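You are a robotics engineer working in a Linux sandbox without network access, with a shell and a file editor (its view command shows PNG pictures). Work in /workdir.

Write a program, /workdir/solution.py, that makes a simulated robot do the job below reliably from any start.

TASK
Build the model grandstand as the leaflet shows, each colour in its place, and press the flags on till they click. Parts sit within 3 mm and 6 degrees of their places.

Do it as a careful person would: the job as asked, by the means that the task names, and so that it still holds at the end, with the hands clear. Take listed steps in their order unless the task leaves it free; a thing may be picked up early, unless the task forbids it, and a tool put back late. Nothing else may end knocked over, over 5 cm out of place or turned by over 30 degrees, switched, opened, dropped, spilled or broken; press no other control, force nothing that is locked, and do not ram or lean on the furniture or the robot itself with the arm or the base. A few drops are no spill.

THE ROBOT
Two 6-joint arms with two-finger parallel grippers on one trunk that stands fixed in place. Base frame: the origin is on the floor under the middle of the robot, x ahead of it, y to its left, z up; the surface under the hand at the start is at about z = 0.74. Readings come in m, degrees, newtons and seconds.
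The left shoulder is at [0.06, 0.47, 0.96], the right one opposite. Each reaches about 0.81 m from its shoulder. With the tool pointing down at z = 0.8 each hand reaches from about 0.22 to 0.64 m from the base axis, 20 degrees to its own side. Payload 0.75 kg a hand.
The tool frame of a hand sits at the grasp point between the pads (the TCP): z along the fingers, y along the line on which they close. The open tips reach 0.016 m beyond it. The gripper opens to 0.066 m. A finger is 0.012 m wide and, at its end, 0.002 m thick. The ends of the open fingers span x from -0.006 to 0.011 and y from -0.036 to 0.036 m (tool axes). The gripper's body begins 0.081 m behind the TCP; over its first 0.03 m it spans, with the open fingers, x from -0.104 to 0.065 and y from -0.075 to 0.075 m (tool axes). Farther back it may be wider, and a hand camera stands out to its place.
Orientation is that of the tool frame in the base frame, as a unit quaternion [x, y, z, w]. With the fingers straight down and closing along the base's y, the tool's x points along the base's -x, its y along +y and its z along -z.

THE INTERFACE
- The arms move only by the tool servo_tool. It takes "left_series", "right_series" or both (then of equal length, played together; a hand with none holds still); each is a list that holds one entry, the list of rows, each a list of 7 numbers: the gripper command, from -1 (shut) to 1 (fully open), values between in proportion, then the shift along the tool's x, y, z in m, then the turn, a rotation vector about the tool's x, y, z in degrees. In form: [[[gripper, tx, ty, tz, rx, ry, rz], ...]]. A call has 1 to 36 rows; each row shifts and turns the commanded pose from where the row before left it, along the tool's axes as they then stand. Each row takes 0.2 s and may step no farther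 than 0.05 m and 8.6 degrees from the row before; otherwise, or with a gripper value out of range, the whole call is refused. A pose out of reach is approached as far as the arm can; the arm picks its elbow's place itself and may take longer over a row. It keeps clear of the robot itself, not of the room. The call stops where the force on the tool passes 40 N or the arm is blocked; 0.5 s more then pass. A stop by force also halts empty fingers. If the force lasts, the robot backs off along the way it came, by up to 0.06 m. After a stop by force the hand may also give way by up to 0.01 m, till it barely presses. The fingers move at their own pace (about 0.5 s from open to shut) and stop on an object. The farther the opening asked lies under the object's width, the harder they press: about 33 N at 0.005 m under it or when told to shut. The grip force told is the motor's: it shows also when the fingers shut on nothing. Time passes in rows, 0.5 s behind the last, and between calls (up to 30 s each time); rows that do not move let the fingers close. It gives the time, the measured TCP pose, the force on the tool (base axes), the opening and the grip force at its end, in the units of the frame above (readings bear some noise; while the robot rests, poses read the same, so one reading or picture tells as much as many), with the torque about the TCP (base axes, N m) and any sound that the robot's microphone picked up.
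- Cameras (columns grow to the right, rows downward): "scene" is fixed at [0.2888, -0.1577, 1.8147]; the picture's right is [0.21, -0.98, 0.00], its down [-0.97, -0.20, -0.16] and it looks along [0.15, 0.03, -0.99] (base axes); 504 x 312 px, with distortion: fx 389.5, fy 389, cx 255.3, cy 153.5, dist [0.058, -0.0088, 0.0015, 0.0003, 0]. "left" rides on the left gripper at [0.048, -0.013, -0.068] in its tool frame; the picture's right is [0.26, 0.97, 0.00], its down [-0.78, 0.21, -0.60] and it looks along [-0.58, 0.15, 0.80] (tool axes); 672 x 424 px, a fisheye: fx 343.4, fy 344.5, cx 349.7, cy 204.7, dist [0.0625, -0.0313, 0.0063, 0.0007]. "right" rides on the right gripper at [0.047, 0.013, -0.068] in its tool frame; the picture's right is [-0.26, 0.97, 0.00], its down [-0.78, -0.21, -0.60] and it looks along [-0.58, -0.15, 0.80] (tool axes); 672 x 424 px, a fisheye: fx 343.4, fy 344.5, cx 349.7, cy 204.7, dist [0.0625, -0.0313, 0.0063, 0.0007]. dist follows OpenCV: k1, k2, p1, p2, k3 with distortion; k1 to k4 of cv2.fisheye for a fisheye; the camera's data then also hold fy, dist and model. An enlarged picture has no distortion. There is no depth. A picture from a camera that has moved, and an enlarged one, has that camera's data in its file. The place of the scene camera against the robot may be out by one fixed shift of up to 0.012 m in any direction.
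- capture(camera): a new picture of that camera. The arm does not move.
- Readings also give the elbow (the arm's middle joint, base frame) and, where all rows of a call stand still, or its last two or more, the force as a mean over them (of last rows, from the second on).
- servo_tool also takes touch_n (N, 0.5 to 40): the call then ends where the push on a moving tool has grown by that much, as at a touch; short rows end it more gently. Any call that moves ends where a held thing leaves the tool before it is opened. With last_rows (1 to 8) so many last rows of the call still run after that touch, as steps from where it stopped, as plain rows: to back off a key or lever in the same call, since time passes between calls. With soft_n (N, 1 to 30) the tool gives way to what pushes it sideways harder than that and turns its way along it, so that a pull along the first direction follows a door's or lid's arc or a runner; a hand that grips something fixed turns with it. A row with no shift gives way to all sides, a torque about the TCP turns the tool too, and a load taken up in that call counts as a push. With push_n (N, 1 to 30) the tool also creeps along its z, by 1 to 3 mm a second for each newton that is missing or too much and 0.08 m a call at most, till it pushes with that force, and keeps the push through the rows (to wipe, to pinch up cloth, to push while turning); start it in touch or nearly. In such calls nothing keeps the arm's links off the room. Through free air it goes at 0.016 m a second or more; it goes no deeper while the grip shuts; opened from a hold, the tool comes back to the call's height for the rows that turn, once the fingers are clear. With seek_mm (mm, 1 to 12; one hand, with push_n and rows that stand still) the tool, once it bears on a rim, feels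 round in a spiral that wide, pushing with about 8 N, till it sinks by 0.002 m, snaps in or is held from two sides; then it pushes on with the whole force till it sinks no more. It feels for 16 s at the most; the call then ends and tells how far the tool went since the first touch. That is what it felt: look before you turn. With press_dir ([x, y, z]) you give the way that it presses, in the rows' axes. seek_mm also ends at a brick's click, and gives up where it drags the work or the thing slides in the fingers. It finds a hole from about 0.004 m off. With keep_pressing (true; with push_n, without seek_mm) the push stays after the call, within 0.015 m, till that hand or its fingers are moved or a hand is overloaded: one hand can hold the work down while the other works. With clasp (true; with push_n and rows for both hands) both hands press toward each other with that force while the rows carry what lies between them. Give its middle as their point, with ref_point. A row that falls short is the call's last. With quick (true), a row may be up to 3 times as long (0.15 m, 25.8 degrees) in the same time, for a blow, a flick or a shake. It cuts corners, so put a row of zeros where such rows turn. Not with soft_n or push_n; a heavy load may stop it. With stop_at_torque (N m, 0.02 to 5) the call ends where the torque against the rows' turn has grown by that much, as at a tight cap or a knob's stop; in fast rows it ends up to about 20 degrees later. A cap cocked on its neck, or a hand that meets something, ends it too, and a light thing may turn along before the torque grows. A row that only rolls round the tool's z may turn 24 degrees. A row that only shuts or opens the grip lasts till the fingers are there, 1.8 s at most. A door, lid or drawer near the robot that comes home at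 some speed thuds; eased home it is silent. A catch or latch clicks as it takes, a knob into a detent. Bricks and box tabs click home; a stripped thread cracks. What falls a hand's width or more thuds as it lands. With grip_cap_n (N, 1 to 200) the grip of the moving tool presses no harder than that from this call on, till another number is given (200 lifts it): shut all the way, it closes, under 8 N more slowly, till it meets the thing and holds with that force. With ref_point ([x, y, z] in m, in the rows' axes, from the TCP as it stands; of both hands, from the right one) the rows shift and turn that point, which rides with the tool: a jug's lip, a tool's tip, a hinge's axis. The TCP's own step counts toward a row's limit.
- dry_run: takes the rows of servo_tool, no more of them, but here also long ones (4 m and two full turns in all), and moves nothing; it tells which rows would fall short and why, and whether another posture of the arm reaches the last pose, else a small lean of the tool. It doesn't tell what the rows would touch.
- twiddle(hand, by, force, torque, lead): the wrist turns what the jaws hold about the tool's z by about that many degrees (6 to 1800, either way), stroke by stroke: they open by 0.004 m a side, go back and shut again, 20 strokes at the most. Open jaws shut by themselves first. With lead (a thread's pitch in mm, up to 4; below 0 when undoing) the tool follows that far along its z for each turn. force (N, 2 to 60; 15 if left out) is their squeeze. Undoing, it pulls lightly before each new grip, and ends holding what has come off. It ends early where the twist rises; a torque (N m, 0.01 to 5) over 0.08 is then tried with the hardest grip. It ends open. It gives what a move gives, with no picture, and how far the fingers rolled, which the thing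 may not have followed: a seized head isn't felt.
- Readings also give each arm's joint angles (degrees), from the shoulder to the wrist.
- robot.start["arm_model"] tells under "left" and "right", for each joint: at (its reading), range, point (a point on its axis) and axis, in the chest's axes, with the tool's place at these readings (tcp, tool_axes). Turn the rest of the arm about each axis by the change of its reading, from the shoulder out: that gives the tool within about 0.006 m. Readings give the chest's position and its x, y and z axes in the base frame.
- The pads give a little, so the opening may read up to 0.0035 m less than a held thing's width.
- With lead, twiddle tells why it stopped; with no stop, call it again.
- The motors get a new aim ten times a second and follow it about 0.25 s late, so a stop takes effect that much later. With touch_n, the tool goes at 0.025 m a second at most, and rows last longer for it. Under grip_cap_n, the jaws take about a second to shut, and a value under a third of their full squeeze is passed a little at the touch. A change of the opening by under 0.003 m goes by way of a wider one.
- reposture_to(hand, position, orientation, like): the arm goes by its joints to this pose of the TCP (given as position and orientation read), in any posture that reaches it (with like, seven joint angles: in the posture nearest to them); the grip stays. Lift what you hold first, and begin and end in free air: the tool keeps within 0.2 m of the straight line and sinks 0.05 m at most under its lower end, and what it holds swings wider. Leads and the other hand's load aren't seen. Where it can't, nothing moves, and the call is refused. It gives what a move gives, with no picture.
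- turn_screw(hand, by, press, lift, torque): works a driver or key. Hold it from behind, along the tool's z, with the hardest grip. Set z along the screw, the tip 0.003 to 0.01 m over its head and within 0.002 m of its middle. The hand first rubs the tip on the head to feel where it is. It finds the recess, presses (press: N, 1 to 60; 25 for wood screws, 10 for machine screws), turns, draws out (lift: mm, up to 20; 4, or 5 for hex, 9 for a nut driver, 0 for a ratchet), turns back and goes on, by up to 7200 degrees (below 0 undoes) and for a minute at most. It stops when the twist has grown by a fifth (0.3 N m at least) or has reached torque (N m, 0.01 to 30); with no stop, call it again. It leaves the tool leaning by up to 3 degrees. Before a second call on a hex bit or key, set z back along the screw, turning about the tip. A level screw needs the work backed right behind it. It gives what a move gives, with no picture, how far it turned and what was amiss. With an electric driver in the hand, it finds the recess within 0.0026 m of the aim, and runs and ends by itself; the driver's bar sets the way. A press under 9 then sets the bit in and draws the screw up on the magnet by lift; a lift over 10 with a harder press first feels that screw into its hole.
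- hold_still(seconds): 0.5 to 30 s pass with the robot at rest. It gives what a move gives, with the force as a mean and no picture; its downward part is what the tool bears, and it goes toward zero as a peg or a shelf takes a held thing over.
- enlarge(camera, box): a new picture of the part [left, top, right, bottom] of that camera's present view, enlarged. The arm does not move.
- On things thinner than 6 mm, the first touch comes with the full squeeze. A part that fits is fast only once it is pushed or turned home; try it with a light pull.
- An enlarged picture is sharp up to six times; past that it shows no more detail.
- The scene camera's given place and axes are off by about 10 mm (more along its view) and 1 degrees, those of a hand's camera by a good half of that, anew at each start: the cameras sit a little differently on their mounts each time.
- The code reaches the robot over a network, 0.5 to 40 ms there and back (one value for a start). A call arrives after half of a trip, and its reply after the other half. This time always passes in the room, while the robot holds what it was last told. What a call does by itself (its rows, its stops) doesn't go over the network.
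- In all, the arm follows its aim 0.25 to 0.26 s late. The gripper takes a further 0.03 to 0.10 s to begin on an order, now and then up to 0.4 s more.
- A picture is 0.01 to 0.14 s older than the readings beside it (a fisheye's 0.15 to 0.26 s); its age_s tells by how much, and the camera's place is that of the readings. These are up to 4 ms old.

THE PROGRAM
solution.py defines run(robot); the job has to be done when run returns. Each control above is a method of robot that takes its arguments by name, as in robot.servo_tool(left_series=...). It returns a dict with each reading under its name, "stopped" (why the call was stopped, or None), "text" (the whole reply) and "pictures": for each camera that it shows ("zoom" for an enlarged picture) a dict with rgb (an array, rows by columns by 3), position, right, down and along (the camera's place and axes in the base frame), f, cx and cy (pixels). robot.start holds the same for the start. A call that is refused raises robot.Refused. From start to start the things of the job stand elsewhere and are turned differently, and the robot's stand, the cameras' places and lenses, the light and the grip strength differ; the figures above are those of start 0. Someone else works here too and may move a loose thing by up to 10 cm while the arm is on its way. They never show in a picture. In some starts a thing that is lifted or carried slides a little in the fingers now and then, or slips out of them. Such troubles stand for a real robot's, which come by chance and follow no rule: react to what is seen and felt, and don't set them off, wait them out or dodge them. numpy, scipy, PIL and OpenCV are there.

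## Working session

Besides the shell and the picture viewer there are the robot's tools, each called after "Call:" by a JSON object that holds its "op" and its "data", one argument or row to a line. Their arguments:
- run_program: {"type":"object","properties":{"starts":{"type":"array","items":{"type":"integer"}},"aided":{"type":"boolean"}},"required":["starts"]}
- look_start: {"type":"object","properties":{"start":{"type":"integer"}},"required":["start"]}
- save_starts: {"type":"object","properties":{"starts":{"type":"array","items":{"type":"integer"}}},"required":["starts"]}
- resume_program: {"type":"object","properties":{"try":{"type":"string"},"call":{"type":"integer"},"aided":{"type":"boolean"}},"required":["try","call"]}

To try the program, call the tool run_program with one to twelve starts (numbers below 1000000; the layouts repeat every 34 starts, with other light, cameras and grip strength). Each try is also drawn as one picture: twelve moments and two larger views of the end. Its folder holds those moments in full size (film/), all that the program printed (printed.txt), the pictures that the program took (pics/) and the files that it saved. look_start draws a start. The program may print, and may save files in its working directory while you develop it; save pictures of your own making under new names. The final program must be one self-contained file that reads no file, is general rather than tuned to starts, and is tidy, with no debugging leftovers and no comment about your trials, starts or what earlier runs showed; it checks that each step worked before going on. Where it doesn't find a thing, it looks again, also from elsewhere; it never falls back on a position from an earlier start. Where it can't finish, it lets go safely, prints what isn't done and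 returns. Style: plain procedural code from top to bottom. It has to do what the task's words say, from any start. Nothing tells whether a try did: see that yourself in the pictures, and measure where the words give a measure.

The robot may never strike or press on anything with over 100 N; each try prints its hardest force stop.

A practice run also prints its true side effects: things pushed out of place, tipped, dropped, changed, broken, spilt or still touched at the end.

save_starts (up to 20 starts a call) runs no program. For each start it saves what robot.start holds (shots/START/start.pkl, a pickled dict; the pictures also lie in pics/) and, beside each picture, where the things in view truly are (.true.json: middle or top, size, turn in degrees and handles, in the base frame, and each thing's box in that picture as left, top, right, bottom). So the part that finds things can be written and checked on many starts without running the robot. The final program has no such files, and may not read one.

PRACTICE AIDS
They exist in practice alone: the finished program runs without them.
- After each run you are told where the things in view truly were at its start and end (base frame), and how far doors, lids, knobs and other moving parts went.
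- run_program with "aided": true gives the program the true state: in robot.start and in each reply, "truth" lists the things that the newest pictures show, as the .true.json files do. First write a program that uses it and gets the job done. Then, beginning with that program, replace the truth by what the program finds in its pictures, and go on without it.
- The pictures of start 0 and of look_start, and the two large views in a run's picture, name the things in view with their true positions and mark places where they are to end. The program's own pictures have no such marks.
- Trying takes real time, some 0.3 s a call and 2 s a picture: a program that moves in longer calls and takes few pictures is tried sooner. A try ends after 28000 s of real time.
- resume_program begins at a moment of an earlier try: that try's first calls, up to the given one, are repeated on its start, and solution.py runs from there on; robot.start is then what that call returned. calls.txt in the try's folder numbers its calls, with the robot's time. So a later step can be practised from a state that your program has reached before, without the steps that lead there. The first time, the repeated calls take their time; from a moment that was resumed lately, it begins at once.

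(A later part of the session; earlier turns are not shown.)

```bash
cd /workdir && ls -la . src dev old/src0 old/dev0 runs && wc -l src/*.py && cat src/a_geom.py
```

```text
.:
total 76
drwxr-xr-x  9 agent agent  4096 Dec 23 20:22 .
drwxr-xr-x 22 root  root   4096 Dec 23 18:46 ..
drwxr-xr-x  2 agent agent  4096 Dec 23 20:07 dev
-rw-r--r--  1 agent agent   695 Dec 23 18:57 mm.py
-rw-r--r--  1 agent agent   840 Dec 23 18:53 montage.py
drwxr-xr-x  4 agent agent  4096 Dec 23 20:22 old
drwxr-xr-x  2 agent agent  4096 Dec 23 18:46 pics
drwxr-xr-x 22 agent agent  4096 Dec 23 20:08 runs
drwxr-xr-x 22 agent agent  4096 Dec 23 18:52 shots
-rw-r--r--  1 agent agent 29990 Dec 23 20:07 solution.py
drwxr-xr-x  2 agent agent  4096 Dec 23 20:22 src
drwxr-xr-x  3 agent agent  4096 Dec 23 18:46 start0

dev:
total 92
drwxr-xr-x 2 agent agent 4096 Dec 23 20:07 .
drwxr-xr-x 9 agent agent 4096 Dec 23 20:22 ..
-rw-r--r-- 1 agent agent  632 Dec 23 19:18 basem.py
-rw-r--r-- 1 agent agent 2583 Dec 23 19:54 cols.py
-rw-r--r-- 1 agent agent  738 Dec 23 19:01 e1.py
-rw-r--r-- 1 agent agent 1147 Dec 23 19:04 e2.py
-rw-r--r-- 1 agent agent 1994 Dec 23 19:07 e3.py
-rw-r--r-- 1 agent agent  798 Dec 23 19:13 e4.py
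-rw-r--r-- 1 agent agent 2206 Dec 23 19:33 e5.py
-rw-r--r-- 1 agent agent 2853 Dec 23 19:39 e6.py
-rw-r--r-- 1 agent agent 1549 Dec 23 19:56 e7.py
-rw-r--r-- 1 agent agent 1526 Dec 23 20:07 e8.py
-rw-r--r-- 1 agent agent  311 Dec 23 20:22 env.py
-rw-r--r-- 1 agent agent  639 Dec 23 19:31 fing2.py
-rw-r--r-- 1 agent agent  661 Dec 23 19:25 fingm.py
-rw-r--r-- 1 agent agent 1174 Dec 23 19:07 kin0.py
-rw-r--r-- 1 agent agent 2004 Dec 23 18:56 lib0.py
-rw-r--r-- 1 agent agent 3782 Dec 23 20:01 partm.py
-rw-r--r-- 1 agent agent 1205 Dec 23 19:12 plot.py
-rw-r--r-- 1 agent agent  520 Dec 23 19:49 pp.py
-rw-r--r-- 1 agent agent 1715 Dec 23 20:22 tools.py
-rw-r--r-- 1 agent agent 4338 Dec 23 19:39 x_move.py

old/dev0:
total 92
drwxr-xr-x 2 agent agent 4096 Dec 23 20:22 .
drwxr-xr-x 4 agent agent 4096 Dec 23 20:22 ..
-rw-r--r-- 1 agent agent  632 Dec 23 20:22 basem.py
-rw-r--r-- 1 agent agent 2583 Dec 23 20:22 cols.py
-rw-r--r-- 1 agent agent  738 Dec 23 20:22 e1.py
-rw-r--r-- 1 agent agent 1147 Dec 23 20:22 e2.py
-rw-r--r-- 1 agent agent 1994 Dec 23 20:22 e3.py
-rw-r--r-- 1 agent agent  798 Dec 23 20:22 e4.py
-rw-r--r-- 1 agent agent 2206 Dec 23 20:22 e5.py
-rw-r--r-- 1 agent agent 2853 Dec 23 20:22 e6.py
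-rw-r--r-- 1 agent agent 1549 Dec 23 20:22 e7.py
-rw-r--r-- 1 agent agent 1526 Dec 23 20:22 e8.py
-rw-r--r-- 1 agent agent  348 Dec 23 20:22 env.py
-rw-r--r-- 1 agent agent  639 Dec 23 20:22 fing2.py
-rw-r--r-- 1 agent agent  661 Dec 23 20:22 fingm.py
-rw-r--r-- 1 agent agent 1174 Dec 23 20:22 kin0.py
-rw-r--r-- 1 agent agent 2004 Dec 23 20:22 lib0.py
-rw-r--r-- 1 agent agent 3782 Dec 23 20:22 partm.py
-rw-r--r-- 1 agent agent 1205 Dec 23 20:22 plot.py
-rw-r--r-- 1 agent agent  520 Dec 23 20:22 pp.py
-rw-r--r-- 1 agent agent 3811 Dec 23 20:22 tools.py
-rw-r--r-- 1 agent agent 4338 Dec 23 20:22 x_move.py

old/src0:
total 40
drwxr-xr-x 2 agent agent 4096 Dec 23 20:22 .
drwxr-xr-x 4 agent agent 4096 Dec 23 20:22 ..
-rw-r--r-- 1 agent agent 7661 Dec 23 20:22 a_geom.py
-rw-r--r-- 1 agent agent 8904 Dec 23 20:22 b_fit.py
-rw-r--r-- 1 agent agent 5721 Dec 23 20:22 c_arm.py
-rw-r--r-- 1 agent agent 1840 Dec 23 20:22 d_parts.py

runs:
total 88
drwxr-xr-x 22 agent agent 4096 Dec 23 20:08 .
drwxr-xr-x  9 agent agent 4096 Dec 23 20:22 ..
drwxr-xr-x  3 agent agent 4096 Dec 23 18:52 002_start1
drwxr-xr-x  4 agent agent 4096 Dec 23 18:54 003_start1
drwxr-xr-x  4 agent agent 4096 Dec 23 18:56 004_start1
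drwxr-xr-x  4 agent agent 4096 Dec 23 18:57 005_start1
drwxr-xr-x  4 agent agent 4096 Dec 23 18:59 006_start1
drwxr-xr-x  4 agent agent 4096 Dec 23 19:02 007_start0
drwxr-xr-x  4 agent agent 4096 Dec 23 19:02 007_start11
drwxr-xr-x  4 agent agent 4096 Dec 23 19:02 007_start15
drwxr-xr-x  4 agent agent 4096 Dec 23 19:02 007_start4
drwxr-xr-x  4 agent agent 4096 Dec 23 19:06 008_start1
drwxr-xr-x  4 agent agent 4096 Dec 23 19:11 009_start1
drwxr-xr-x  4 agent agent 4096 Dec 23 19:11 009_start12
drwxr-xr-x  4 agent agent 4096 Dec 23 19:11 009_start5
drwxr-xr-x  4 agent agent 4096 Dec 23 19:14 010_start1
drwxr-xr-x  4 agent agent 4096 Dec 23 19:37 011_start1
drwxr-xr-x  4 agent agent 4096 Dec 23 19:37 011_start12
drwxr-xr-x  4 agent agent 4096 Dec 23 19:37 011_start5
drwxr-xr-x  4 agent agent 4096 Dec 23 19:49 012_start1
drwxr-xr-x  4 agent agent 4096 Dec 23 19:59 013_start1
drwxr-xr-x  4 agent agent 4096 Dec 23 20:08 014_start0

src:
total 64
drwxr-xr-x 2 agent agent  4096 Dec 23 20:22 .
drwxr-xr-x 9 agent agent  4096 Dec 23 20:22 ..
-rw-r--r-- 1 agent agent  9570 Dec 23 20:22 a_geom.py
-rw-r--r-- 1 agent agent  8360 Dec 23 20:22 b_fit.py
-rw-r--r-- 1 agent agent  4727 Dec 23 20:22 c_arm.py
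-rw-r--r-- 1 agent agent  8730 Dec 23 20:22 d_parts.py
-rw-r--r-- 1 agent agent 11195 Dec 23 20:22 e_world.py
  257 src/a_geom.py
  157 src/b_fit.py
   99 src/c_arm.py
  151 src/d_parts.py
  244 src/e_world.py
  908 total
"""Builds the model grandstand.

The hand cameras measure every part by fitting a model of its edges to their
pictures. Each part is gripped, brought over its place, lined up by sight, put
in by touch and checked by sight. Lengths are in metres, angles in degrees and
poses are 4 x 4 matrices.
"""
import functools
import itertools

import cv2
import numpy as np
from scipy.linalg import block_diag
from scipy.spatial import ConvexHull
from scipy.spatial.transform import Rotation

MM = 0.001
UP = np.array([0.0, 0.0, 1.0])
RANDOM = np.random.default_rng(0)


# ---------------------------------------------------------------- geometry

def pose(shift=(0, 0, 0), turn=(0, 0, 0)):
    """A pose from a shift and a rotation vector."""
    T = np.eye(4)
    T[:3, :3] = Rotation.from_rotvec(np.radians(turn)).as_matrix()
    T[:3, 3] = shift
    return T


def inv(T):
    out = np.eye(4)
    out[:3, :3] = T[:3, :3].T
    out[:3, 3] = -T[:3, :3].T @ T[:3, 3]
    return out


def moved(T, points):
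    return np.asarray(points) @ T[:3, :3].T + T[:3, 3]


def swept(Ts, points):
    """The points as each of many poses carries them."""
    return points @ np.swapaxes(Ts[:, :3, :3], 1, 2) + Ts[:, None, :3, 3]


def raised(T, height):
    T = np.array(T)
    T[..., 2, 3] += height
    return T


def turn_of(T):
    return Rotation.from_matrix(T[:3, :3]).as_rotvec(degrees=True)


def twist_of(T):
    """Shift and rotation vector (radians) of a pose, as six numbers."""
    return np.r_[T[:3, 3], np.radians(turn_of(T))]


def from_twist(x):
    return pose(x[:3], np.degrees(x[3:]))


def unit(v):
    v = np.asarray(v, float)
    return v / np.maximum(np.linalg.norm(v, axis=-1, keepdims=True), 1e-12)


def norm(v):
    return float(np.linalg.norm(v))


def spread(shift_mm, turn_deg):
    """Covariance of a twist, from its standard deviations."""
    return np.diag(np.r_[np.ones(3) * shift_mm * MM, np.radians(np.ones(3) * turn_deg)] ** 2)


def adjoint(T):
    """Carries a twist from the frame with the pose T into the frame around it."""
    A = np.zeros((6, 6))
    A[:3, :3] = A[3:, 3:] = T[:3, :3]
    A[:3, 3:] = np.cross(T[:3, 3], T[:3, :3].T).T
    return A


def need(condition, trouble):
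    if not condition:
        raise RuntimeError(trouble)


# ---------------------------------------------------------------- shapes

def solid(corners_mm):
    """A convex solid: its corners, its faces and its edges with the normals of their two faces."""
    corners = np.asarray(corners_mm, float) * MM
    hull = ConvexHull(corners)
    edges = []
    for i, face in enumerate(hull.simplices):
        for k, j in enumerate(hull.neighbors[i]):
            if j > i and hull.equations[i, :3] @ hull.equations[j, :3] < 0.9995:
                a, b = corners[np.delete(face, k)]
                edges.append((a, b, hull.equations[i, :3], hull.equations[j, :3]))
    _, first = np.unique(hull.equations.round(5) + 0.0, axis=0, return_index=True)
    corners = corners[hull.vertices]
    middle = (corners.min(0) + corners.max(0)) / 2
    return dict(corners=corners, planes=hull.equations[first], edges=edges, middle=middle,
                radius=np.linalg.norm(corners - middle, axis=1).max())


def ring(x, y, z, half_x, half_y):
    return [(x + i * half_x, y + j * half_y, z) for i, j in ((-1, -1), (1, -1), (1, 1), (-1, 1))]


def box(xs, ys, zs):
    return solid(list(itertools.product(xs, ys, zs)))


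def column(x, y, levels):
    """A solid with the rectangular sections (z, half_x, half_y)."""
    return solid([p for z, half_x, half_y in levels for p in ring(x, y, z, half_x, half_y)])


def lathe(x, y, levels, sides=20):
    """A solid with the round sections (z, radius)."""
    angles = np.arange(sides) * 2 * np.pi / sides
    return solid([(x + r * np.cos(a), y + r * np.sin(a), z) for z, r in levels for a in angles])


def loft(*sections):
    """A solid through the rectangles (z, xs, ys)."""
    return solid([(x, y, z) for z, xs, ys in sections for x in xs for y in ys])


def rounded(cores, radius):
    """The hull of balls around the cores."""
    ball = unit([d for d in itertools.product((-1, 0, 1), repeat=3) if any(d)])
    return solid((np.array(cores)[:, None] + radius * ball).reshape(-1, 3))


def pebble(xs, ys, zs, radius):
    return rounded(list(itertools.product(*[(min(v) + radius, max(v) - radius) for v in (xs, ys, zs)])), radius)


def placed(s, T, margin=0.0):
    """The solid at a pose, grown by a margin."""
    normals = s["planes"][:, :3] @ T[:3, :3].T
    return dict(corners=moved(T, s["corners"]), middle=moved(T, s["middle"]), radius=s["radius"] + 2 * margin,
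                planes=np.c_[normals, s["planes"][:, 3] - normals @ T[:3, 3] - margin])


def skin_of(s, step):
    """Points all over the solid's surface, corners first, about a step apart."""
    points = [s["corners"]]
    points += [np.linspace(a, b, int(np.ceil(norm(b - a) / step)) + 1) for a, b, _, _ in s["edges"]]
    for face in s["corners"][ConvexHull(s["corners"]).simplices]:
        n = int(3 * np.linalg.norm(face - face[[1, 2, 0]], axis=1).max() / step) + 1
        points.append(np.array([(i, j, n - i - j) for i in range(n) for j in range(n - i)]) @ face / n)
    left, kept = np.concatenate(points), []
    while len(left):
        kept.append(left[0])
        left = left[np.linalg.norm(left - left[0], axis=1) > (0.4 if len(kept) <= len(s["corners"]) else 0.8) * step]
    return np.array(kept)


def rim(x, y, z, half_x, half_y):
    """The four edges of a hole in a level face, each with the way to its dark side."""
    corners = np.array(ring(x, y, z, half_x, half_y)) * MM
    ends = np.roll(corners, -1, axis=0)
    return [(a, b, np.cross(UP, unit(b - a))) for a, b in zip(corners, ends)]


def make_model(solids, marks=()):
    """Points along all outer edges of the solids and along the marks on their level faces."""
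    lines = [(a, b, n1, n2, np.zeros(3), i) for i, s in enumerate(solids) for a, b, n1, n2 in s["edges"]]
    lines += [(a, b, UP, UP, dark, -1) for a, b, dark in marks]
    rows = []
    for a, b, n1, n2, dark, owner in lines:
        count = max(1, round(min(norm(b - a) / MM * 1.5, 4 * np.sqrt(norm(b - a) / MM))))
        for t in (np.arange(count) + 0.5) / count:
            rows.append(np.r_[a + t * (b - a), unit(b - a), n1, n2, dark, owner])
    rows = np.array(rows)
    keep = np.ones(len(rows), bool)
    for i, s in enumerate(solids):
        others = (rows[:, 15] != i) & (rows[:, 15] >= 0)
        for n in (rows[:, 6:9], rows[:, 9:12]):
            keep &= ~(others & (depth_in(s, rows[:, :3] + n * 0.05 * MM) > -0.01 * MM))
    rows = rows[keep]
    crease = (rows[:, 15] < 0) | (np.sum(rows[:, 6:9] * rows[:, 9:12], 1) < 0.6)
    return dict(solids=solids, at=rows[:, :3], way=rows[:, 3:6], n1=rows[:, 6:9], n2=rows[:, 9:12],
                dark=rows[:, 12:15], crease=crease)


def depth_in(s, points):
    """How deep the points lie in a solid; outside it, minus a lower bound of their distance."""
    return -(points @ s["planes"][:, :3].T + s["planes"][:, 3]).max(-1)


def shaded(solids, eye, points, margin=0.0):
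    """Which of the points the solids, grown by the margin, hide from the eye."""
    hidden = np.zeros(len(points), bool)
    rays = points - eye
    length = np.linalg.norm(rays, axis=1)
    rays = rays / length[:, None]
    for s in solids:
        offset = s["middle"] - eye
        near = np.flatnonzero(~hidden & (offset @ offset - (rays @ offset) ** 2 < (s["radius"] + 2 * abs(margin)) ** 2))
        if len(near):
            start = s["planes"][:, :3] @ eye + s["planes"][:, 3] - margin
            rate = rays[near] @ s["planes"][:, :3].T
            t = -start / np.where(np.abs(rate) < 1e-9, 1e-9, rate)
            enter = np.maximum(np.where(rate < 0, t, 0).max(1), 0)
            leave = np.where(rate >= 0, t, 9).min(1)
            hidden[near] = enter < np.minimum(leave, length[near])
    return hidden


# ---------------------------------------------------------------- pictures

def to_pixels(pic, P):
    """Pixels of points given in the camera's frame."""
    x, y, z = P[..., 0], P[..., 1], P[..., 2]
    if pic.get("model") == "fisheye":
        r = np.maximum(np.hypot(x, y), 1e-9)
        angle = np.minimum(np.arctan2(r, z), 1.5)
        k, a2 = pic["dist"], angle * angle
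        scale = angle * (1 + a2 * (k[0] + a2 * (k[1] + a2 * (k[2] + a2 * k[3])))) / r
    else:
        scale = 1 / np.maximum(z, 1e-3)
    return np.stack([pic["f"] * x * scale + pic["cx"], pic.get("fy", pic["f"]) * y * scale + pic["cy"]], -1) - 0.5


def to_rays(pic, uv):
    """Unit rays, in the camera's frame, through the pixels."""
    x = (uv[..., 0] + 0.5 - pic["cx"]) / pic["f"]
    y = (uv[..., 1] + 0.5 - pic["cy"]) / pic.get("fy", pic["f"])
    if pic.get("model") != "fisheye":
        return unit(np.stack([x, y, np.ones_like(x)], -1))
    r = np.maximum(np.hypot(x, y), 1e-9)
    k, angle = pic["dist"], r
    for _ in range(8):
        a2 = angle * angle
        angle = r / (1 + a2 * (k[0] + a2 * (k[1] + a2 * (k[2] + a2 * k[3]))))
    return np.stack([x / r * np.sin(angle), y / r * np.sin(angle), np.cos(angle)], -1)


def in_picture(pic, uv, border):
    height, width = pic["rgb"].shape[:2]
    return (uv[..., 0] > border) & (uv[..., 0] < width - 1 - border) & (uv[..., 1] > border) & (uv[..., 1] < height - 1 - border)


def sample(image, uv):
    """The image's values at an (n, m, 2) array of pixels."""
    uv = uv.astype(np.float32)
    return cv2.remap(image, uv[..., 0], uv[..., 1], cv2.INTER_LINEAR, borderMode=cv2.BORDER_REPLICATE)
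```

```bash
cd /workdir && cat src/b_fit.py src/c_arm.py
```

```text
# ---------------------------------------------------------------- fitting models to pictures

WAYS = 12


def smooth(pic):
    if "smooth" not in pic:
        pic["smooth"] = cv2.GaussianBlur(pic["rgb"].astype(np.float32), (0, 0), 0.8)
    return pic["smooth"]


def edge_maps(pic, level):
    """How much each pixel, or its neighbourhood of 2 ** level pixels, looks like an edge of each direction."""
    maps = pic.setdefault("edge maps", {})
    if not maps:
        image = cv2.GaussianBlur(smooth(pic), (0, 0), 0.7)
        gx, gy = cv2.Sobel(image, -1, 1, 0, scale=0.125), cv2.Sobel(image, -1, 0, 1, scale=0.125)
        ones = np.ones((1, 3), np.float32)
        xx, yy, xy = cv2.transform(gx * gx, ones), cv2.transform(gy * gy, ones), cv2.transform(gx * gy, ones)
        size, angle = cv2.cartToPolar(xx - yy, 2 * xy)
        size = size / (size + np.float32(30))
        cos, sin = size * np.cos(angle), size * np.sin(angle)
        full = []
        for k in range(WAYS):
            c, s = np.float32(np.cos(2 * np.pi * k / WAYS)), np.float32(np.sin(2 * np.pi * k / WAYS))
            full.append(np.clip((cos * c + sin * s - 0.6 * size) * 640, 0, 255).astype(np.uint8))
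        maps[0] = np.array(full)
    if level not in maps:
        finer = edge_maps(pic, level - 1)
        wide = [cv2.addWeighted(cv2.dilate(m, np.ones((3, 3), np.uint8)), 0.6, m, 0.4, 0) for m in finer]
        maps[level] = np.array([cv2.pyrDown(m) for m in wide])
    return maps[level]


def darkness(pic, level=0):
    maps = pic.setdefault("dark maps", {})
    if level not in maps:
        maps[level] = cv2.pyrDown(darkness(pic, level - 1)) if level else np.clip(np.log(110 / (smooth(pic).max(-1) + 5)), 0, 1)
    return maps[level]


def visible_edges(view, model, T, most):
    """The edge points that show in the view (picture, camera pose, solids in the way) if the model has the pose T."""
    pic, camera, blockers = view
    eye = moved(inv(T), camera[:3, 3])
    to_eye = unit(eye - model["at"])
    f1, f2 = np.sum(to_eye * model["n1"], 1), np.sum(to_eye * model["n2"], 1)
    contour = (f1 > 0) != (f2 > 0)
    P = moved(inv(camera) @ T, model["at"])
    shows = contour | (model["crease"] & (np.minimum(f1, f2) > 0.12))
    shows &= (P[:, 2] > 0.01) & in_picture(pic, to_pixels(pic, P), 3) & (np.abs(np.sum(to_eye * model["way"], 1)) < 0.97)
    ids = np.flatnonzero(shows)
    ids = ids[np.linspace(0, len(ids) - 1, min(len(ids), 3 * most)).astype(int)]
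    ids = ids[~shaded(model["solids"], eye, model["at"][ids], -0.1 * MM)]
    ids = ids[~shaded(blockers, camera[:3, 3], moved(T, model["at"][ids] + 1.5 * MM * to_eye[ids]))]
    ids = ids[np.linspace(0, len(ids) - 1, min(len(ids), most)).astype(int)]
    return ids, contour[ids]


def outline(view, model, T, ids, contour):
    """The pixels of edge points, their outward normals, and how they move with a twist of the model."""
    pic, M = view[0], inv(view[1]) @ T
    at = model["at"][ids]
    P = moved(M, at)
    uv = to_pixels(pic, P)
    D = np.stack([(to_pixels(pic, P + 1e-5 * axis) - uv) / 1e-5 for axis in M[:3, :3].T], -1)
    normal = unit(np.einsum("nij,nj->ni", D, model["way"][ids]))[:, ::-1] * (1, -1)
    inward = np.where(contour[:, None], -unit(model["n1"][ids] + model["n2"][ids]), model["dark"][ids])
    normal *= np.where(np.einsum("ni,nij,nj->n", normal, D, inward) > 0, -1, 1)[:, None]
    return dict(uv=uv, normal=normal, J=np.concatenate([D, np.cross(at[:, None], D)], -1),
                signed=model["dark"][ids].any(1), noise=np.hypot(0.45, 0.1 * MM * pic["f"] / np.linalg.norm(P, axis=1)))


def edge_offsets(pic, seen, reach, black):
    """For each outline point, how far off along its normal the likeliest edge lies, and how clear it is."""
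    steps = np.arange(-reach - 1, reach + 1.01, 0.5)
    line = seen["uv"][:, None] + steps[:, None] * seen["normal"][:, None]
    side = (seen["normal"][:, ::-1] * (1, -1))[:, None]
    profile = sum(sample(smooth(pic), line + k * side) for k in (-1.2, 0, 1.2)) / 3
    change = profile[:, 2:] - profile[:, :-2]
    size = np.where(seen["signed"][:, None] & (change.sum(-1) < 0), 0, np.linalg.norm(change, axis=-1))
    if black:
        dark = sample(darkness(pic), line)
        size *= np.clip(0.5 + 10 * (dark[:, :-2] - dark[:, 2:]), 0.1, 1)
    before, middle, after = size[:, :-2], size[:, 1:-1], size[:, 2:]
    clear = middle ** 2 / (middle ** 2 + 40) * (middle >= before) * (middle > after)
    merit = clear * np.sqrt(middle / (size.max(1, keepdims=True) + 1e-6)) * np.exp(-(steps[2:-2] / reach) ** 2)
    best = merit.argmax(1)
    pick = np.arange(len(best)), best
    shift = 0.25 * (before[pick] - after[pick]) / np.minimum(before[pick] - 2 * middle[pick] + after[pick], -1e-6)
    return steps[2:-2][best] + np.clip(shift, -0.25, 0.25), clear[pick]


def refine(view, model, T, cov, now, reaches, most):
    """Draws the model from the pose `now` onto the nearest edges; T and cov are what was believed before."""
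    ids, contour = visible_edges(view, model, now, most)
    if len(ids) < 12:
        return dict(pose=T, cov=cov, score=0.0, count=len(ids), strain=0.0)
    prior = np.linalg.inv(cov)
    for reach in reaches:
        seen = outline(view, model, now, ids, contour)
        reach = round(reach * max(1, np.median(seen["noise"]) / 0.7))
        offset, clear = edge_offsets(view[0], seen, reach, "black" in model)
        J = np.einsum("ni,nij->nj", seen["normal"], seen["J"])
        gap, x = twist_of(inv(now) @ T), np.zeros(6)
        share = min(0.5, 40 / len(ids)) / seen["noise"] ** 2
        for width in reach * np.array([1, 0.7, 0.5, 0.35, 0.35]):
            w = clear * share / (1 + ((offset - J @ x) / width) ** 2) ** 2
            info = J.T @ (J * w[:, None]) + prior
            x = np.linalg.solve(info, J.T @ (w * offset) + prior @ gap)
        now = now @ from_twist(x)
    match = clear * np.exp(-((offset - J @ x) / (2.2 * seen["noise"])) ** 2)
    gap = twist_of(inv(now) @ T)
    return dict(pose=now, cov=np.linalg.inv(info), score=match.mean(), count=len(ids), strain=gap @ prior @ gap)


def search(view, model, T, cov, tries=1500, keep=3):
    """The poses within the prior that best cover edges of the picture, by annealed sampling."""
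    ids, contour = visible_edges(view, model, T, 160)
    if len(ids) < 12:
        return []
    pic, seen, root = view[0], outline(view, model, T, ids, contour), np.linalg.cholesky(cov)
    G = (seen["J"] @ root).reshape(-1, 6)
    gains, axes = np.linalg.eigh(G.T @ G / len(ids))
    gains = np.sqrt(np.maximum(gains, 1e-9))
    if gains.max() < 0.7:
        return []
    root, G = root @ axes, (G @ axes).astype(np.float32)
    way = np.round(np.arctan2(seen["normal"][:, 1], seen["normal"][:, 0]) / np.pi * WAYS).astype(int) % WAYS
    Z = RANDOM.normal(size=(2 * tries, 6))
    for stage, level in enumerate(np.repeat(np.arange(int(np.clip(np.log2(gains.max() / 2), 0, 3)), -1, -1), 2)):
        if stage:
            Z = Z[RANDOM.choice(len(Z), tries, p=chance)]
            Z = Z + RANDOM.normal(size=Z.shape) * np.minimum(2.0 ** level / gains, 0.5) * RANDOM.uniform(0.1, 1, (tries, 1))
        maps = edge_maps(pic, level)
        uv = ((Z.astype(np.float32) @ G.T).reshape(len(Z), -1, 2) + seen["uv"].astype(np.float32)) / 2 ** level
        u, v = np.moveaxis(np.clip((uv + 0.5).astype(int), 0, np.array(maps.shape[:0:-1]) - 1), -1, 0)
        merit = maps[way, v, u].mean(1) / 255 - 0.004 * np.sum(Z * Z, 1)
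        if "black" in model:
            dark, out = darkness(pic, level), 1.5 * seen["normal"]
            merit += 2 * (sample(dark, uv - out) - sample(dark, uv + out)).mean(1)
        chance = 1 / (np.argsort(np.argsort(-merit)) + 0.02 * tries) ** 2
        chance /= chance.sum()
    found = []
    for z in Z[np.argsort(-merit)[:tries // 2]]:
        if len(found) < keep and all(norm((z - other) * gains) > 3 for other in found):
            found.append(z)
    return [T @ from_twist(root @ z) for z in found]


def fit(view, model, T, cov):
    """The pose of the model, known roughly as T with the covariance cov, that best matches the view."""
    rough = [refine(view, model, T, cov, start, (4, 2), 200) for start in [T] + search(view, model, T, cov)]
    best = max(rough, key=lambda r: r["score"] - 0.003 * r["strain"])
    return refine(view, model, T, cov, best["pose"], (3, 2, 2), 500)


# ---------------------------------------------------------------- the arms

def about(axis, degrees):
    """Rotation matrices about the x, y or z axis (0, 1, 2)."""
    angle = np.radians(degrees)
    R = np.zeros(np.shape(angle) + (3, 3))
    i, j = (axis + 1) % 3, (axis + 2) % 3
    R[..., axis, axis] = 1
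    R[..., i, i] = R[..., j, j] = np.cos(angle)
    R[..., j, i], R[..., i, j] = np.sin(angle), -np.sin(angle)
    return R


def poses(rotations, shifts):
    T = np.zeros(np.broadcast_shapes(rotations.shape[:-2], np.shape(shifts)[:-1]) + (4, 4))
    T[..., :3, :3], T[..., :3, 3], T[..., 3, 3] = rotations, shifts, 1
    return T


def tool_reading(reply, name):
    return poses(Rotation.from_quat(reply[name + "_orientation"]).as_matrix(), reply[name + "_position"])


def camera_reading(pic):
    return poses(Rotation.from_matrix(np.c_[pic["right"], pic["down"], pic["along"]]).as_matrix(), pic["position"])


def arm_build(start, name):
    """The lengths and limits of an arm."""
    model = start["arm_model"][name]
    points = np.array(model["point"] + [model["tcp"]])
    upper = points[3] - points[1]
    outward = np.cross(model["axis"][1], UP)
    return dict(name=name, side=model["axis"][0][2], shoulder=points[1] + start["chest position"],
                upper=norm(upper), bend=np.degrees(np.arctan2(upper @ outward, upper[2])) - model["at"][1],
                fore=norm(points[5] - points[3]), stem=norm(points[7] - points[5]),
                limits=np.delete(model["range"], 2, axis=0))


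def forward(arm, q):
    """Tool poses, elbows, wrists and the axes of the four loaded joints, for joint angles."""
    q = np.asarray(q, float) * (arm["side"], 1, 1, arm["side"], 1, arm["side"])
    waist = about(2, q[..., 0])
    fore = waist @ about(1, q[..., 1] + q[..., 2])
    rolled = fore @ about(2, q[..., 3])
    tool = rolled @ about(1, q[..., 4]) @ about(2, q[..., 5])
    elbow = arm["shoulder"] + arm["upper"] * (waist @ about(1, q[..., 1] + arm["bend"]))[..., 2]
    wrist = elbow + arm["fore"] * fore[..., 2]
    axes = waist[..., 1], waist[..., 1], arm["side"] * fore[..., 2], rolled[..., 1]
    return poses(tool, wrist + arm["stem"] * tool[..., 2]), elbow, wrist, axes


def joints_for(arm, T):
    """Joint angles for tool poses, and by how many degrees they keep off the arm's limits."""
    reach = T[..., :3, 3] - arm["stem"] * T[..., :3, 2] - arm["shoulder"]
    out, far = np.hypot(reach[..., 0], reach[..., 1]), np.linalg.norm(reach, axis=-1)
    a, b = arm["upper"], arm["fore"]
    waist = np.degrees(np.arctan2(reach[..., 1], reach[..., 0]))
    line = np.degrees(np.arctan2(out, reach[..., 2]))
    upper = line - np.degrees(np.arccos(np.clip((a * a + far * far - b * b) / (2 * a * far), -1, 1)))
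    fore = line + np.degrees(np.arccos(np.clip((b * b + far * far - a * a) / (2 * b * far), -1, 1)))
    R = np.swapaxes(about(2, waist) @ about(1, fore), -1, -2) @ T[..., :3, :3]
    roll = np.degrees(np.arctan2(R[..., 1, 2], R[..., 0, 2]))
    pitch = np.degrees(np.arccos(np.clip(R[..., 2, 2], -1, 1)))
    spin = np.degrees(np.arctan2(R[..., 2, 1], -R[..., 2, 0]))
    side, lift = arm["side"], upper - arm["bend"]
    q = np.stack([side * waist, lift, fore - lift, side * roll, pitch, side * spin], -1)
    room = np.minimum(q - arm["limits"][:, 0], arm["limits"][:, 1] - q).min(-1) - 4
    return q, np.minimum.reduce([room, fore - upper - 14, pitch - 12, 110 - np.abs(roll), (out - 0.15) * 200])


def joint_errors(arm, q, errors):
    """By how much the joints truly stand off their readings: an offset, and a sag under the arm's weight."""
    T, elbow, wrist, axes = forward(arm, q)
    levers = (wrist - arm["shoulder"]) / 0.4, (wrist - elbow) / 0.3, T[..., :3, 2], T[..., :3, 2]
    sag = np.zeros(np.shape(q))
    sag[..., 1:5] = errors[9:] * np.stack([np.cross(lever, axis)[..., 2] for lever, axis in zip(levers, axes)], -1)
    return errors[3:9] + sag


def true_tool(arm, errors):
    """Where the tool truly is, if the arm has these errors: a shift of its root (3), offsets (6) and sags (4)."""
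    return pose(errors[:3]) @ forward(arm, arm["joints"] + joint_errors(arm, arm["joints"], errors))[0]


def readings_for(arm, T):
    """The joint readings at which the tool truly has the poses T."""
    q = joints_for(arm, pose(-arm["errors"][:3]) @ T @ inv(arm["hand"]["local"]))[0]
    return q - joint_errors(arm, q - joint_errors(arm, q, arm["errors"]), arm["errors"])


def droop(arm, q):
    """How far the commands must lie off the joints to bear the arm's weight."""
    out = np.zeros(np.shape(q))
    out[..., 1] = -1.2 * np.sin(np.radians(q[..., 1] + arm["bend"]))
    out[..., 2] = -0.5 * np.sin(np.radians(q[..., 1] + q[..., 2]))
    return out
```

```bash
cd /workdir && cat src/d_parts.py
```

```text
# ---------------------------------------------------------------- the gripper (mm, tool axes)

PAD = np.array([3.2, 0, 12]) * MM
GAP = 4 * MM


@functools.cache
def gripper():
    """The shut gripper in pieces: each with its solid, the side to which it opens and the step of its skin."""
    pieces = []
    for side in (-1, 1):
        sections = [(z, xs, side * np.array(ys)) for z, xs, ys in (
            (16, (-1.7, 8.2), (0, 1.8)), (-2, (-8.2, 11.9), (1.7, 9.7)),
            (-38, (-21, 19), (5.2, 25.5)), (-75, (-27, 19.5), (8, 28.5)))]
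        pieces += [(loft(*sections[k:k + 2]), side, step) for k, step in enumerate((4, 9, 14))]
        pieces.append((solid([(20 + 8.8 * np.cos(a), side * y, -50 + 8.8 * np.sin(a))
                              for a in np.arange(6) * np.pi / 3 for y in (6, 26)]), side, 14))
    body = (box((-34, 27), (-77, 77), (-100, -73)), box((27, 62), (-28, 28), (-115, -70)),
            box((-105, -34), (-30, 30), (-145, -81)), box((-38, 38), (-42, 42), (-240, -100)))
    return pieces + [(piece, 0, step) for piece, step in zip(body, (22, 22, 24, 34))]


@functools.cache
def gripper_skin():
    """Points on the shut gripper, the side to which each opens and the room that each needs."""
    rows = [np.r_[point, side, (0.4 * step - 1.2) * MM] for piece, side, step in gripper() for point in skin_of(piece, step * MM)]
    rows = np.array(rows)
    return rows[:, :3], rows[:, 3], rows[:, 4]


def finger_tips(width):
    """The outline of the finger tips, by which a camera finds its place on the hand."""
    half = width / 2 / MM
    model = make_model([loft((16, (-1.7, 8.2), side * (half + np.array([0, 1.8]))),
                             (-20, (-14.5, 15.4), side * (half + np.array([3.5, 17.6])))) for side in (-1, 1)])
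    keep = model["at"][:, 2] > -16 * MM
    model = {key: value if key == "solids" else value[keep] for key, value in model.items()}
    return dict(model, crease=np.zeros(keep.sum(), bool), black=True)


# ---------------------------------------------------------------- the kit (mm; x to the back, y to the left)

MAT, TABLE = -17.7, -23.7
SLOTS = (-80, 0, 80)
CORNERS = ((53, 113), (-53, 113), (53, -113), (-53, -113))
FRAME_STANDS = ((75, -180), (75, -232), (75, -284))
POST_STANDS = ((45, -345), (100, -345), (45, -397), (100, -397))
WALL_STAND = (-20, -290)
BOARD_STANDS = ((-82, -355), (-82, -220))
FRAME_SINK, WALL_SINK, BOARD_SINK, POST_SINK = 8, 14, 8, 14


def kit_shape():
    """The mat with the base plate and the stands of the parts; the origin is the middle of the plate's top."""
    stands = [(at, 45.3, 9.4, 7.4) for at in FRAME_STANDS] + [(at, 11.3, 11.3, 13.5) for at in POST_STANDS]
    stands += [(WALL_STAND, 8.3, 103.5, 19.5)] + [(at, 8.4, 52.4, 7.4) for at in BOARD_STANDS]
    solids = [box((-66, 66), (-126, 126), (MAT, 0)), box((-193, 133), (-428, 428), (TABLE, MAT - 0.15))]
    solids += [column(*at, [(z, half_x, half_y) for z in (MAT, MAT + height)]) for at, half_x, half_y, height in stands]
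    marks = [edge for y in SLOTS for edge in rim(0, y, 0, 39.2, 3.2)] + rim(53, 0, 0, 2.2, 97.2)
    marks += [edge for y in (-51, 51) for edge in rim(-53, y, 0, 2.2, 46.2)]
    marks += [edge for x, y in CORNERS for edge in rim(x, y, 0, 5.2, 5.2)]
    pegs = [column(-145, y, [(MAT, 3, 3), (MAT + 9, 3, 3)]) for y in (-335, -385)]
    return dict(make_model(solids, marks), bulk=solids + pegs)


def room_solids():
    """The table, the wall at its right end and the leaflet behind the mat, around the kit's origin."""
    return [box((-225, 480), (-600, 600), (TABLE - 40, TABLE)), box((-900, 900), (-800, -603), (-100, 900)),
            loft((TABLE, (140, 400), (-210, 270)), (245, (250, 340), (-210, 270)))]


def part_shape(solids, marks, bulk, pinches, hold, sink, turns=(0,)):
    """A part: its edges; its bulk, as solids with their paints; its pinches, as (xs, ys, zs, axis that the
    fingers close along, turn about z); the best place to hold it with the distances that matter; how deep
    it sinks into its place; and the turns about z that leave it the same."""
    shape = dict(make_model(solids, marks), bulk=[s for s, _ in bulk], paints=[paint for _, paint in bulk],
                 pinches=pinches, hold=np.array(hold) * MM, sink=sink * MM, turns=turns)
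    corners = np.concatenate([s["corners"] for s in shape["bulk"]])
    middle = (corners.min(0) + corners.max(0)) / 2
    radius = np.linalg.norm(corners - middle, axis=1).max()
    skin = np.concatenate([skin_of(s, 3 * MM + radius / 12) for s in shape["bulk"]])
    return dict(shape, corners=corners, middle=middle, radius=radius, skin=skin, feet=corners[corners[:, 2] < 0.1 * MM])


def panel_shape(half_length, height, sink):
    faces = (-2, 2), (-half_length, half_length)
    panel = column(0, 0, [(0, 1, half_length - 1), (1.7, 2, half_length), (height, 2, half_length)])
    pinches = [(*faces, (sink + 2, height), 0, 0), (*faces, (0, height), 2, 0)]
    return part_shape([panel], [], [(box(*faces, (0, height)), "own")], pinches, ((0, 0, height - 12), (50, 40, 25)), sink)


def frame_shape():
    steps = ((-39, 28), (-13, 45), (13, 62))
    solids = [column(0, 0, [(0, 37.8, 1.8), (1.7, 39, 3), (28, 39, 3)]),
              box((-13, 39), (-3, 3), (28, 45)), box((13, 39), (-3, 3), (45, 62))]
    solids += [column(x + 13, 0, [(z, 4, 3), (z + 4.6, 4, 3), (z + 7, 2.4, 1.4)]) for x, z in steps]
    bulk = [(box((x, x + 26), (-3, 3), (0, z)), "own") for x, z in steps]
    bulk += [(box((x + 9, x + 17), (-3, 3), (z, z + 7)), "own") for x, z in steps]
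    pinches = [((x, 39), (-3, 3), (10, z), 1, 0) for x, z in steps]
    pinches += [((x, x + 26), (-3, 3), (0, z + 7), 2, 0) for x, z in steps[:2]] + [((-13, 39), (-3, 3), (28, 45), 0, 0)]
    return part_shape(solids, [], bulk, pinches, ((0, 0, 28), (25, 25, 25)), FRAME_SINK)


def row_shape(peg):
    plank = (-12, 12), (-100, 100), (0, 8.8)
    solids = [box(*plank), column(0, peg, [(8.8, 2.5, 2.5), (14.1, 2.5, 2.5), (15.8, 1.3, 1.3)])]
    solids += [column(10.6, y, [(8.8, 1.2, 8.7), (18.2, 1.2, 8.7), (19, 0.5, 8)]) for y in range(-90, 100, 20)]
    marks = [edge for y in SLOTS for edge in rim(0, y, 8.8, 4.45, 3.45)]
    bulk = [(box(*plank), "own"), (box((9.4, 12), (-99, 99), (8.8, 19)), "own"),
            (box((-2.5, 2.5), (peg - 2.5, peg + 2.5), (8.8, 16)), "own")]
    return part_shape(solids, marks, bulk, [((-12, 12), (-72, 72), (0, 8.8), 0, 0)], ((0, 0, 6), (50, 35, 10)), 7)


def figure_shape():
    hips, torso = ((-6, 6), (-7, 7), (0, 8.8)), ((-4.5, 5.5), (-7.5, 7.5), (8.7, 21.8))
    head = [(25.2 + 4.2 * np.sin(a), 4.2 * np.cos(a)) for a in np.radians((-60, -20, 15, 50, 80))]
    solids = [pebble(*hips, 1.3), pebble(*torso, 2.4), lathe(0, 0, head, 12), box((-6.6, -2), (-2.9, 2.9), (26.1, 26.8))]
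    for side in (-1, 1):
        solids.append(pebble((-12, -4), (0.6 * side, 6.5 * side), (0.3, 6.3), 1.8))
        solids.append(rounded([(0, 6.4 * side, 18.7), (-7, 5 * side, 8.3)], 1.9))
    bulk = [(box(*hips), "navy"), (box((-12, -6), (-6.5, 6.5), (0, 6.3)), "navy"), (box(*torso), "own"),
            (lathe(0, 0, [(21.8, 3), (25, 4), (28.5, 2.5)], 6), "own")]
    pinches = [(*torso, 1, 0), (*torso, 0, 0), (*hips, 1, 0)]
    return part_shape(solids, [], bulk, pinches, ((0.5, 0, 14), (8, 8, 8)), 7)


def post_shape():
    solids = [column(0, 0, [(0, 3.8, 3.8), (1.8, 5, 5), (112, 5, 5)]),
              column(0, 0, [(112, 3, 3), (116.5, 3, 3), (121, 1.15, 1.15)])]
    shaft = (-5, 5), (-5, 5), (30, 112)
    bulk = [(box((-5, 5), (-5, 5), (0, 112)), "own"), (box((-3, 3), (-3, 3), (112, 121)), "own")]
    pinches = [(*shaft, 0, 0), (*shaft, 1, 0)]
    return part_shape(solids, [], bulk, pinches, ((0, 0, 85), (5, 5, 60)), POST_SINK, (0, 90, 180, 270))


def roof_shape():
    plate, sign = box((-63, 63), (-124, 124), (0, 4)), ((-8, 8), (-48, 48), (4, 26))
    pins = [lathe(0, y, [(4, 2.5), (11.3, 2.5), (13.1, 1.3)], 12) for y in (-81, 81)]
    marks = [edge for x, y in CORNERS for edge in rim(x, y, 4, 3.5, 3.5)]
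    bulk = [(plate, "own"), (box(*sign), "white")] + [(column(0, y, [(4, 2.5, 2.5), (13, 2.5, 2.5)]), "own") for y in (-81, 81)]
    return part_shape([plate, box(*sign)] + pins, marks, bulk, [(*sign, 0, 0)], ((0, 0, 12), (20, 20, 15)), 9, (0, 180))


def flag_shape():
    cloth = box((-0.6, 0.6), (-25.6, -1.6), (37, 53))
    solids = [lathe(0, 0, [(0, 6.5), (12.9, 6.5)], 16), lathe(0, 0, [(12.9, 1.65), (54, 1.65)], 8), cloth]
    bulk = [(lathe(0, 0, [(0, 6.5), (13, 6.5)], 12), "own"), (box((-1.5, 1.5), (-1.5, 1.5), (13, 54)), "own"), (cloth, "chequer")]
    pinches = [((-6.5, 6.5), (-3.5, 3.5), (0, 13), 0, turn) for turn in range(0, 180, 15)]
    return part_shape(solids, [], bulk, pinches, ((0, 0, 7), (4, 4, 6)), 9)
```

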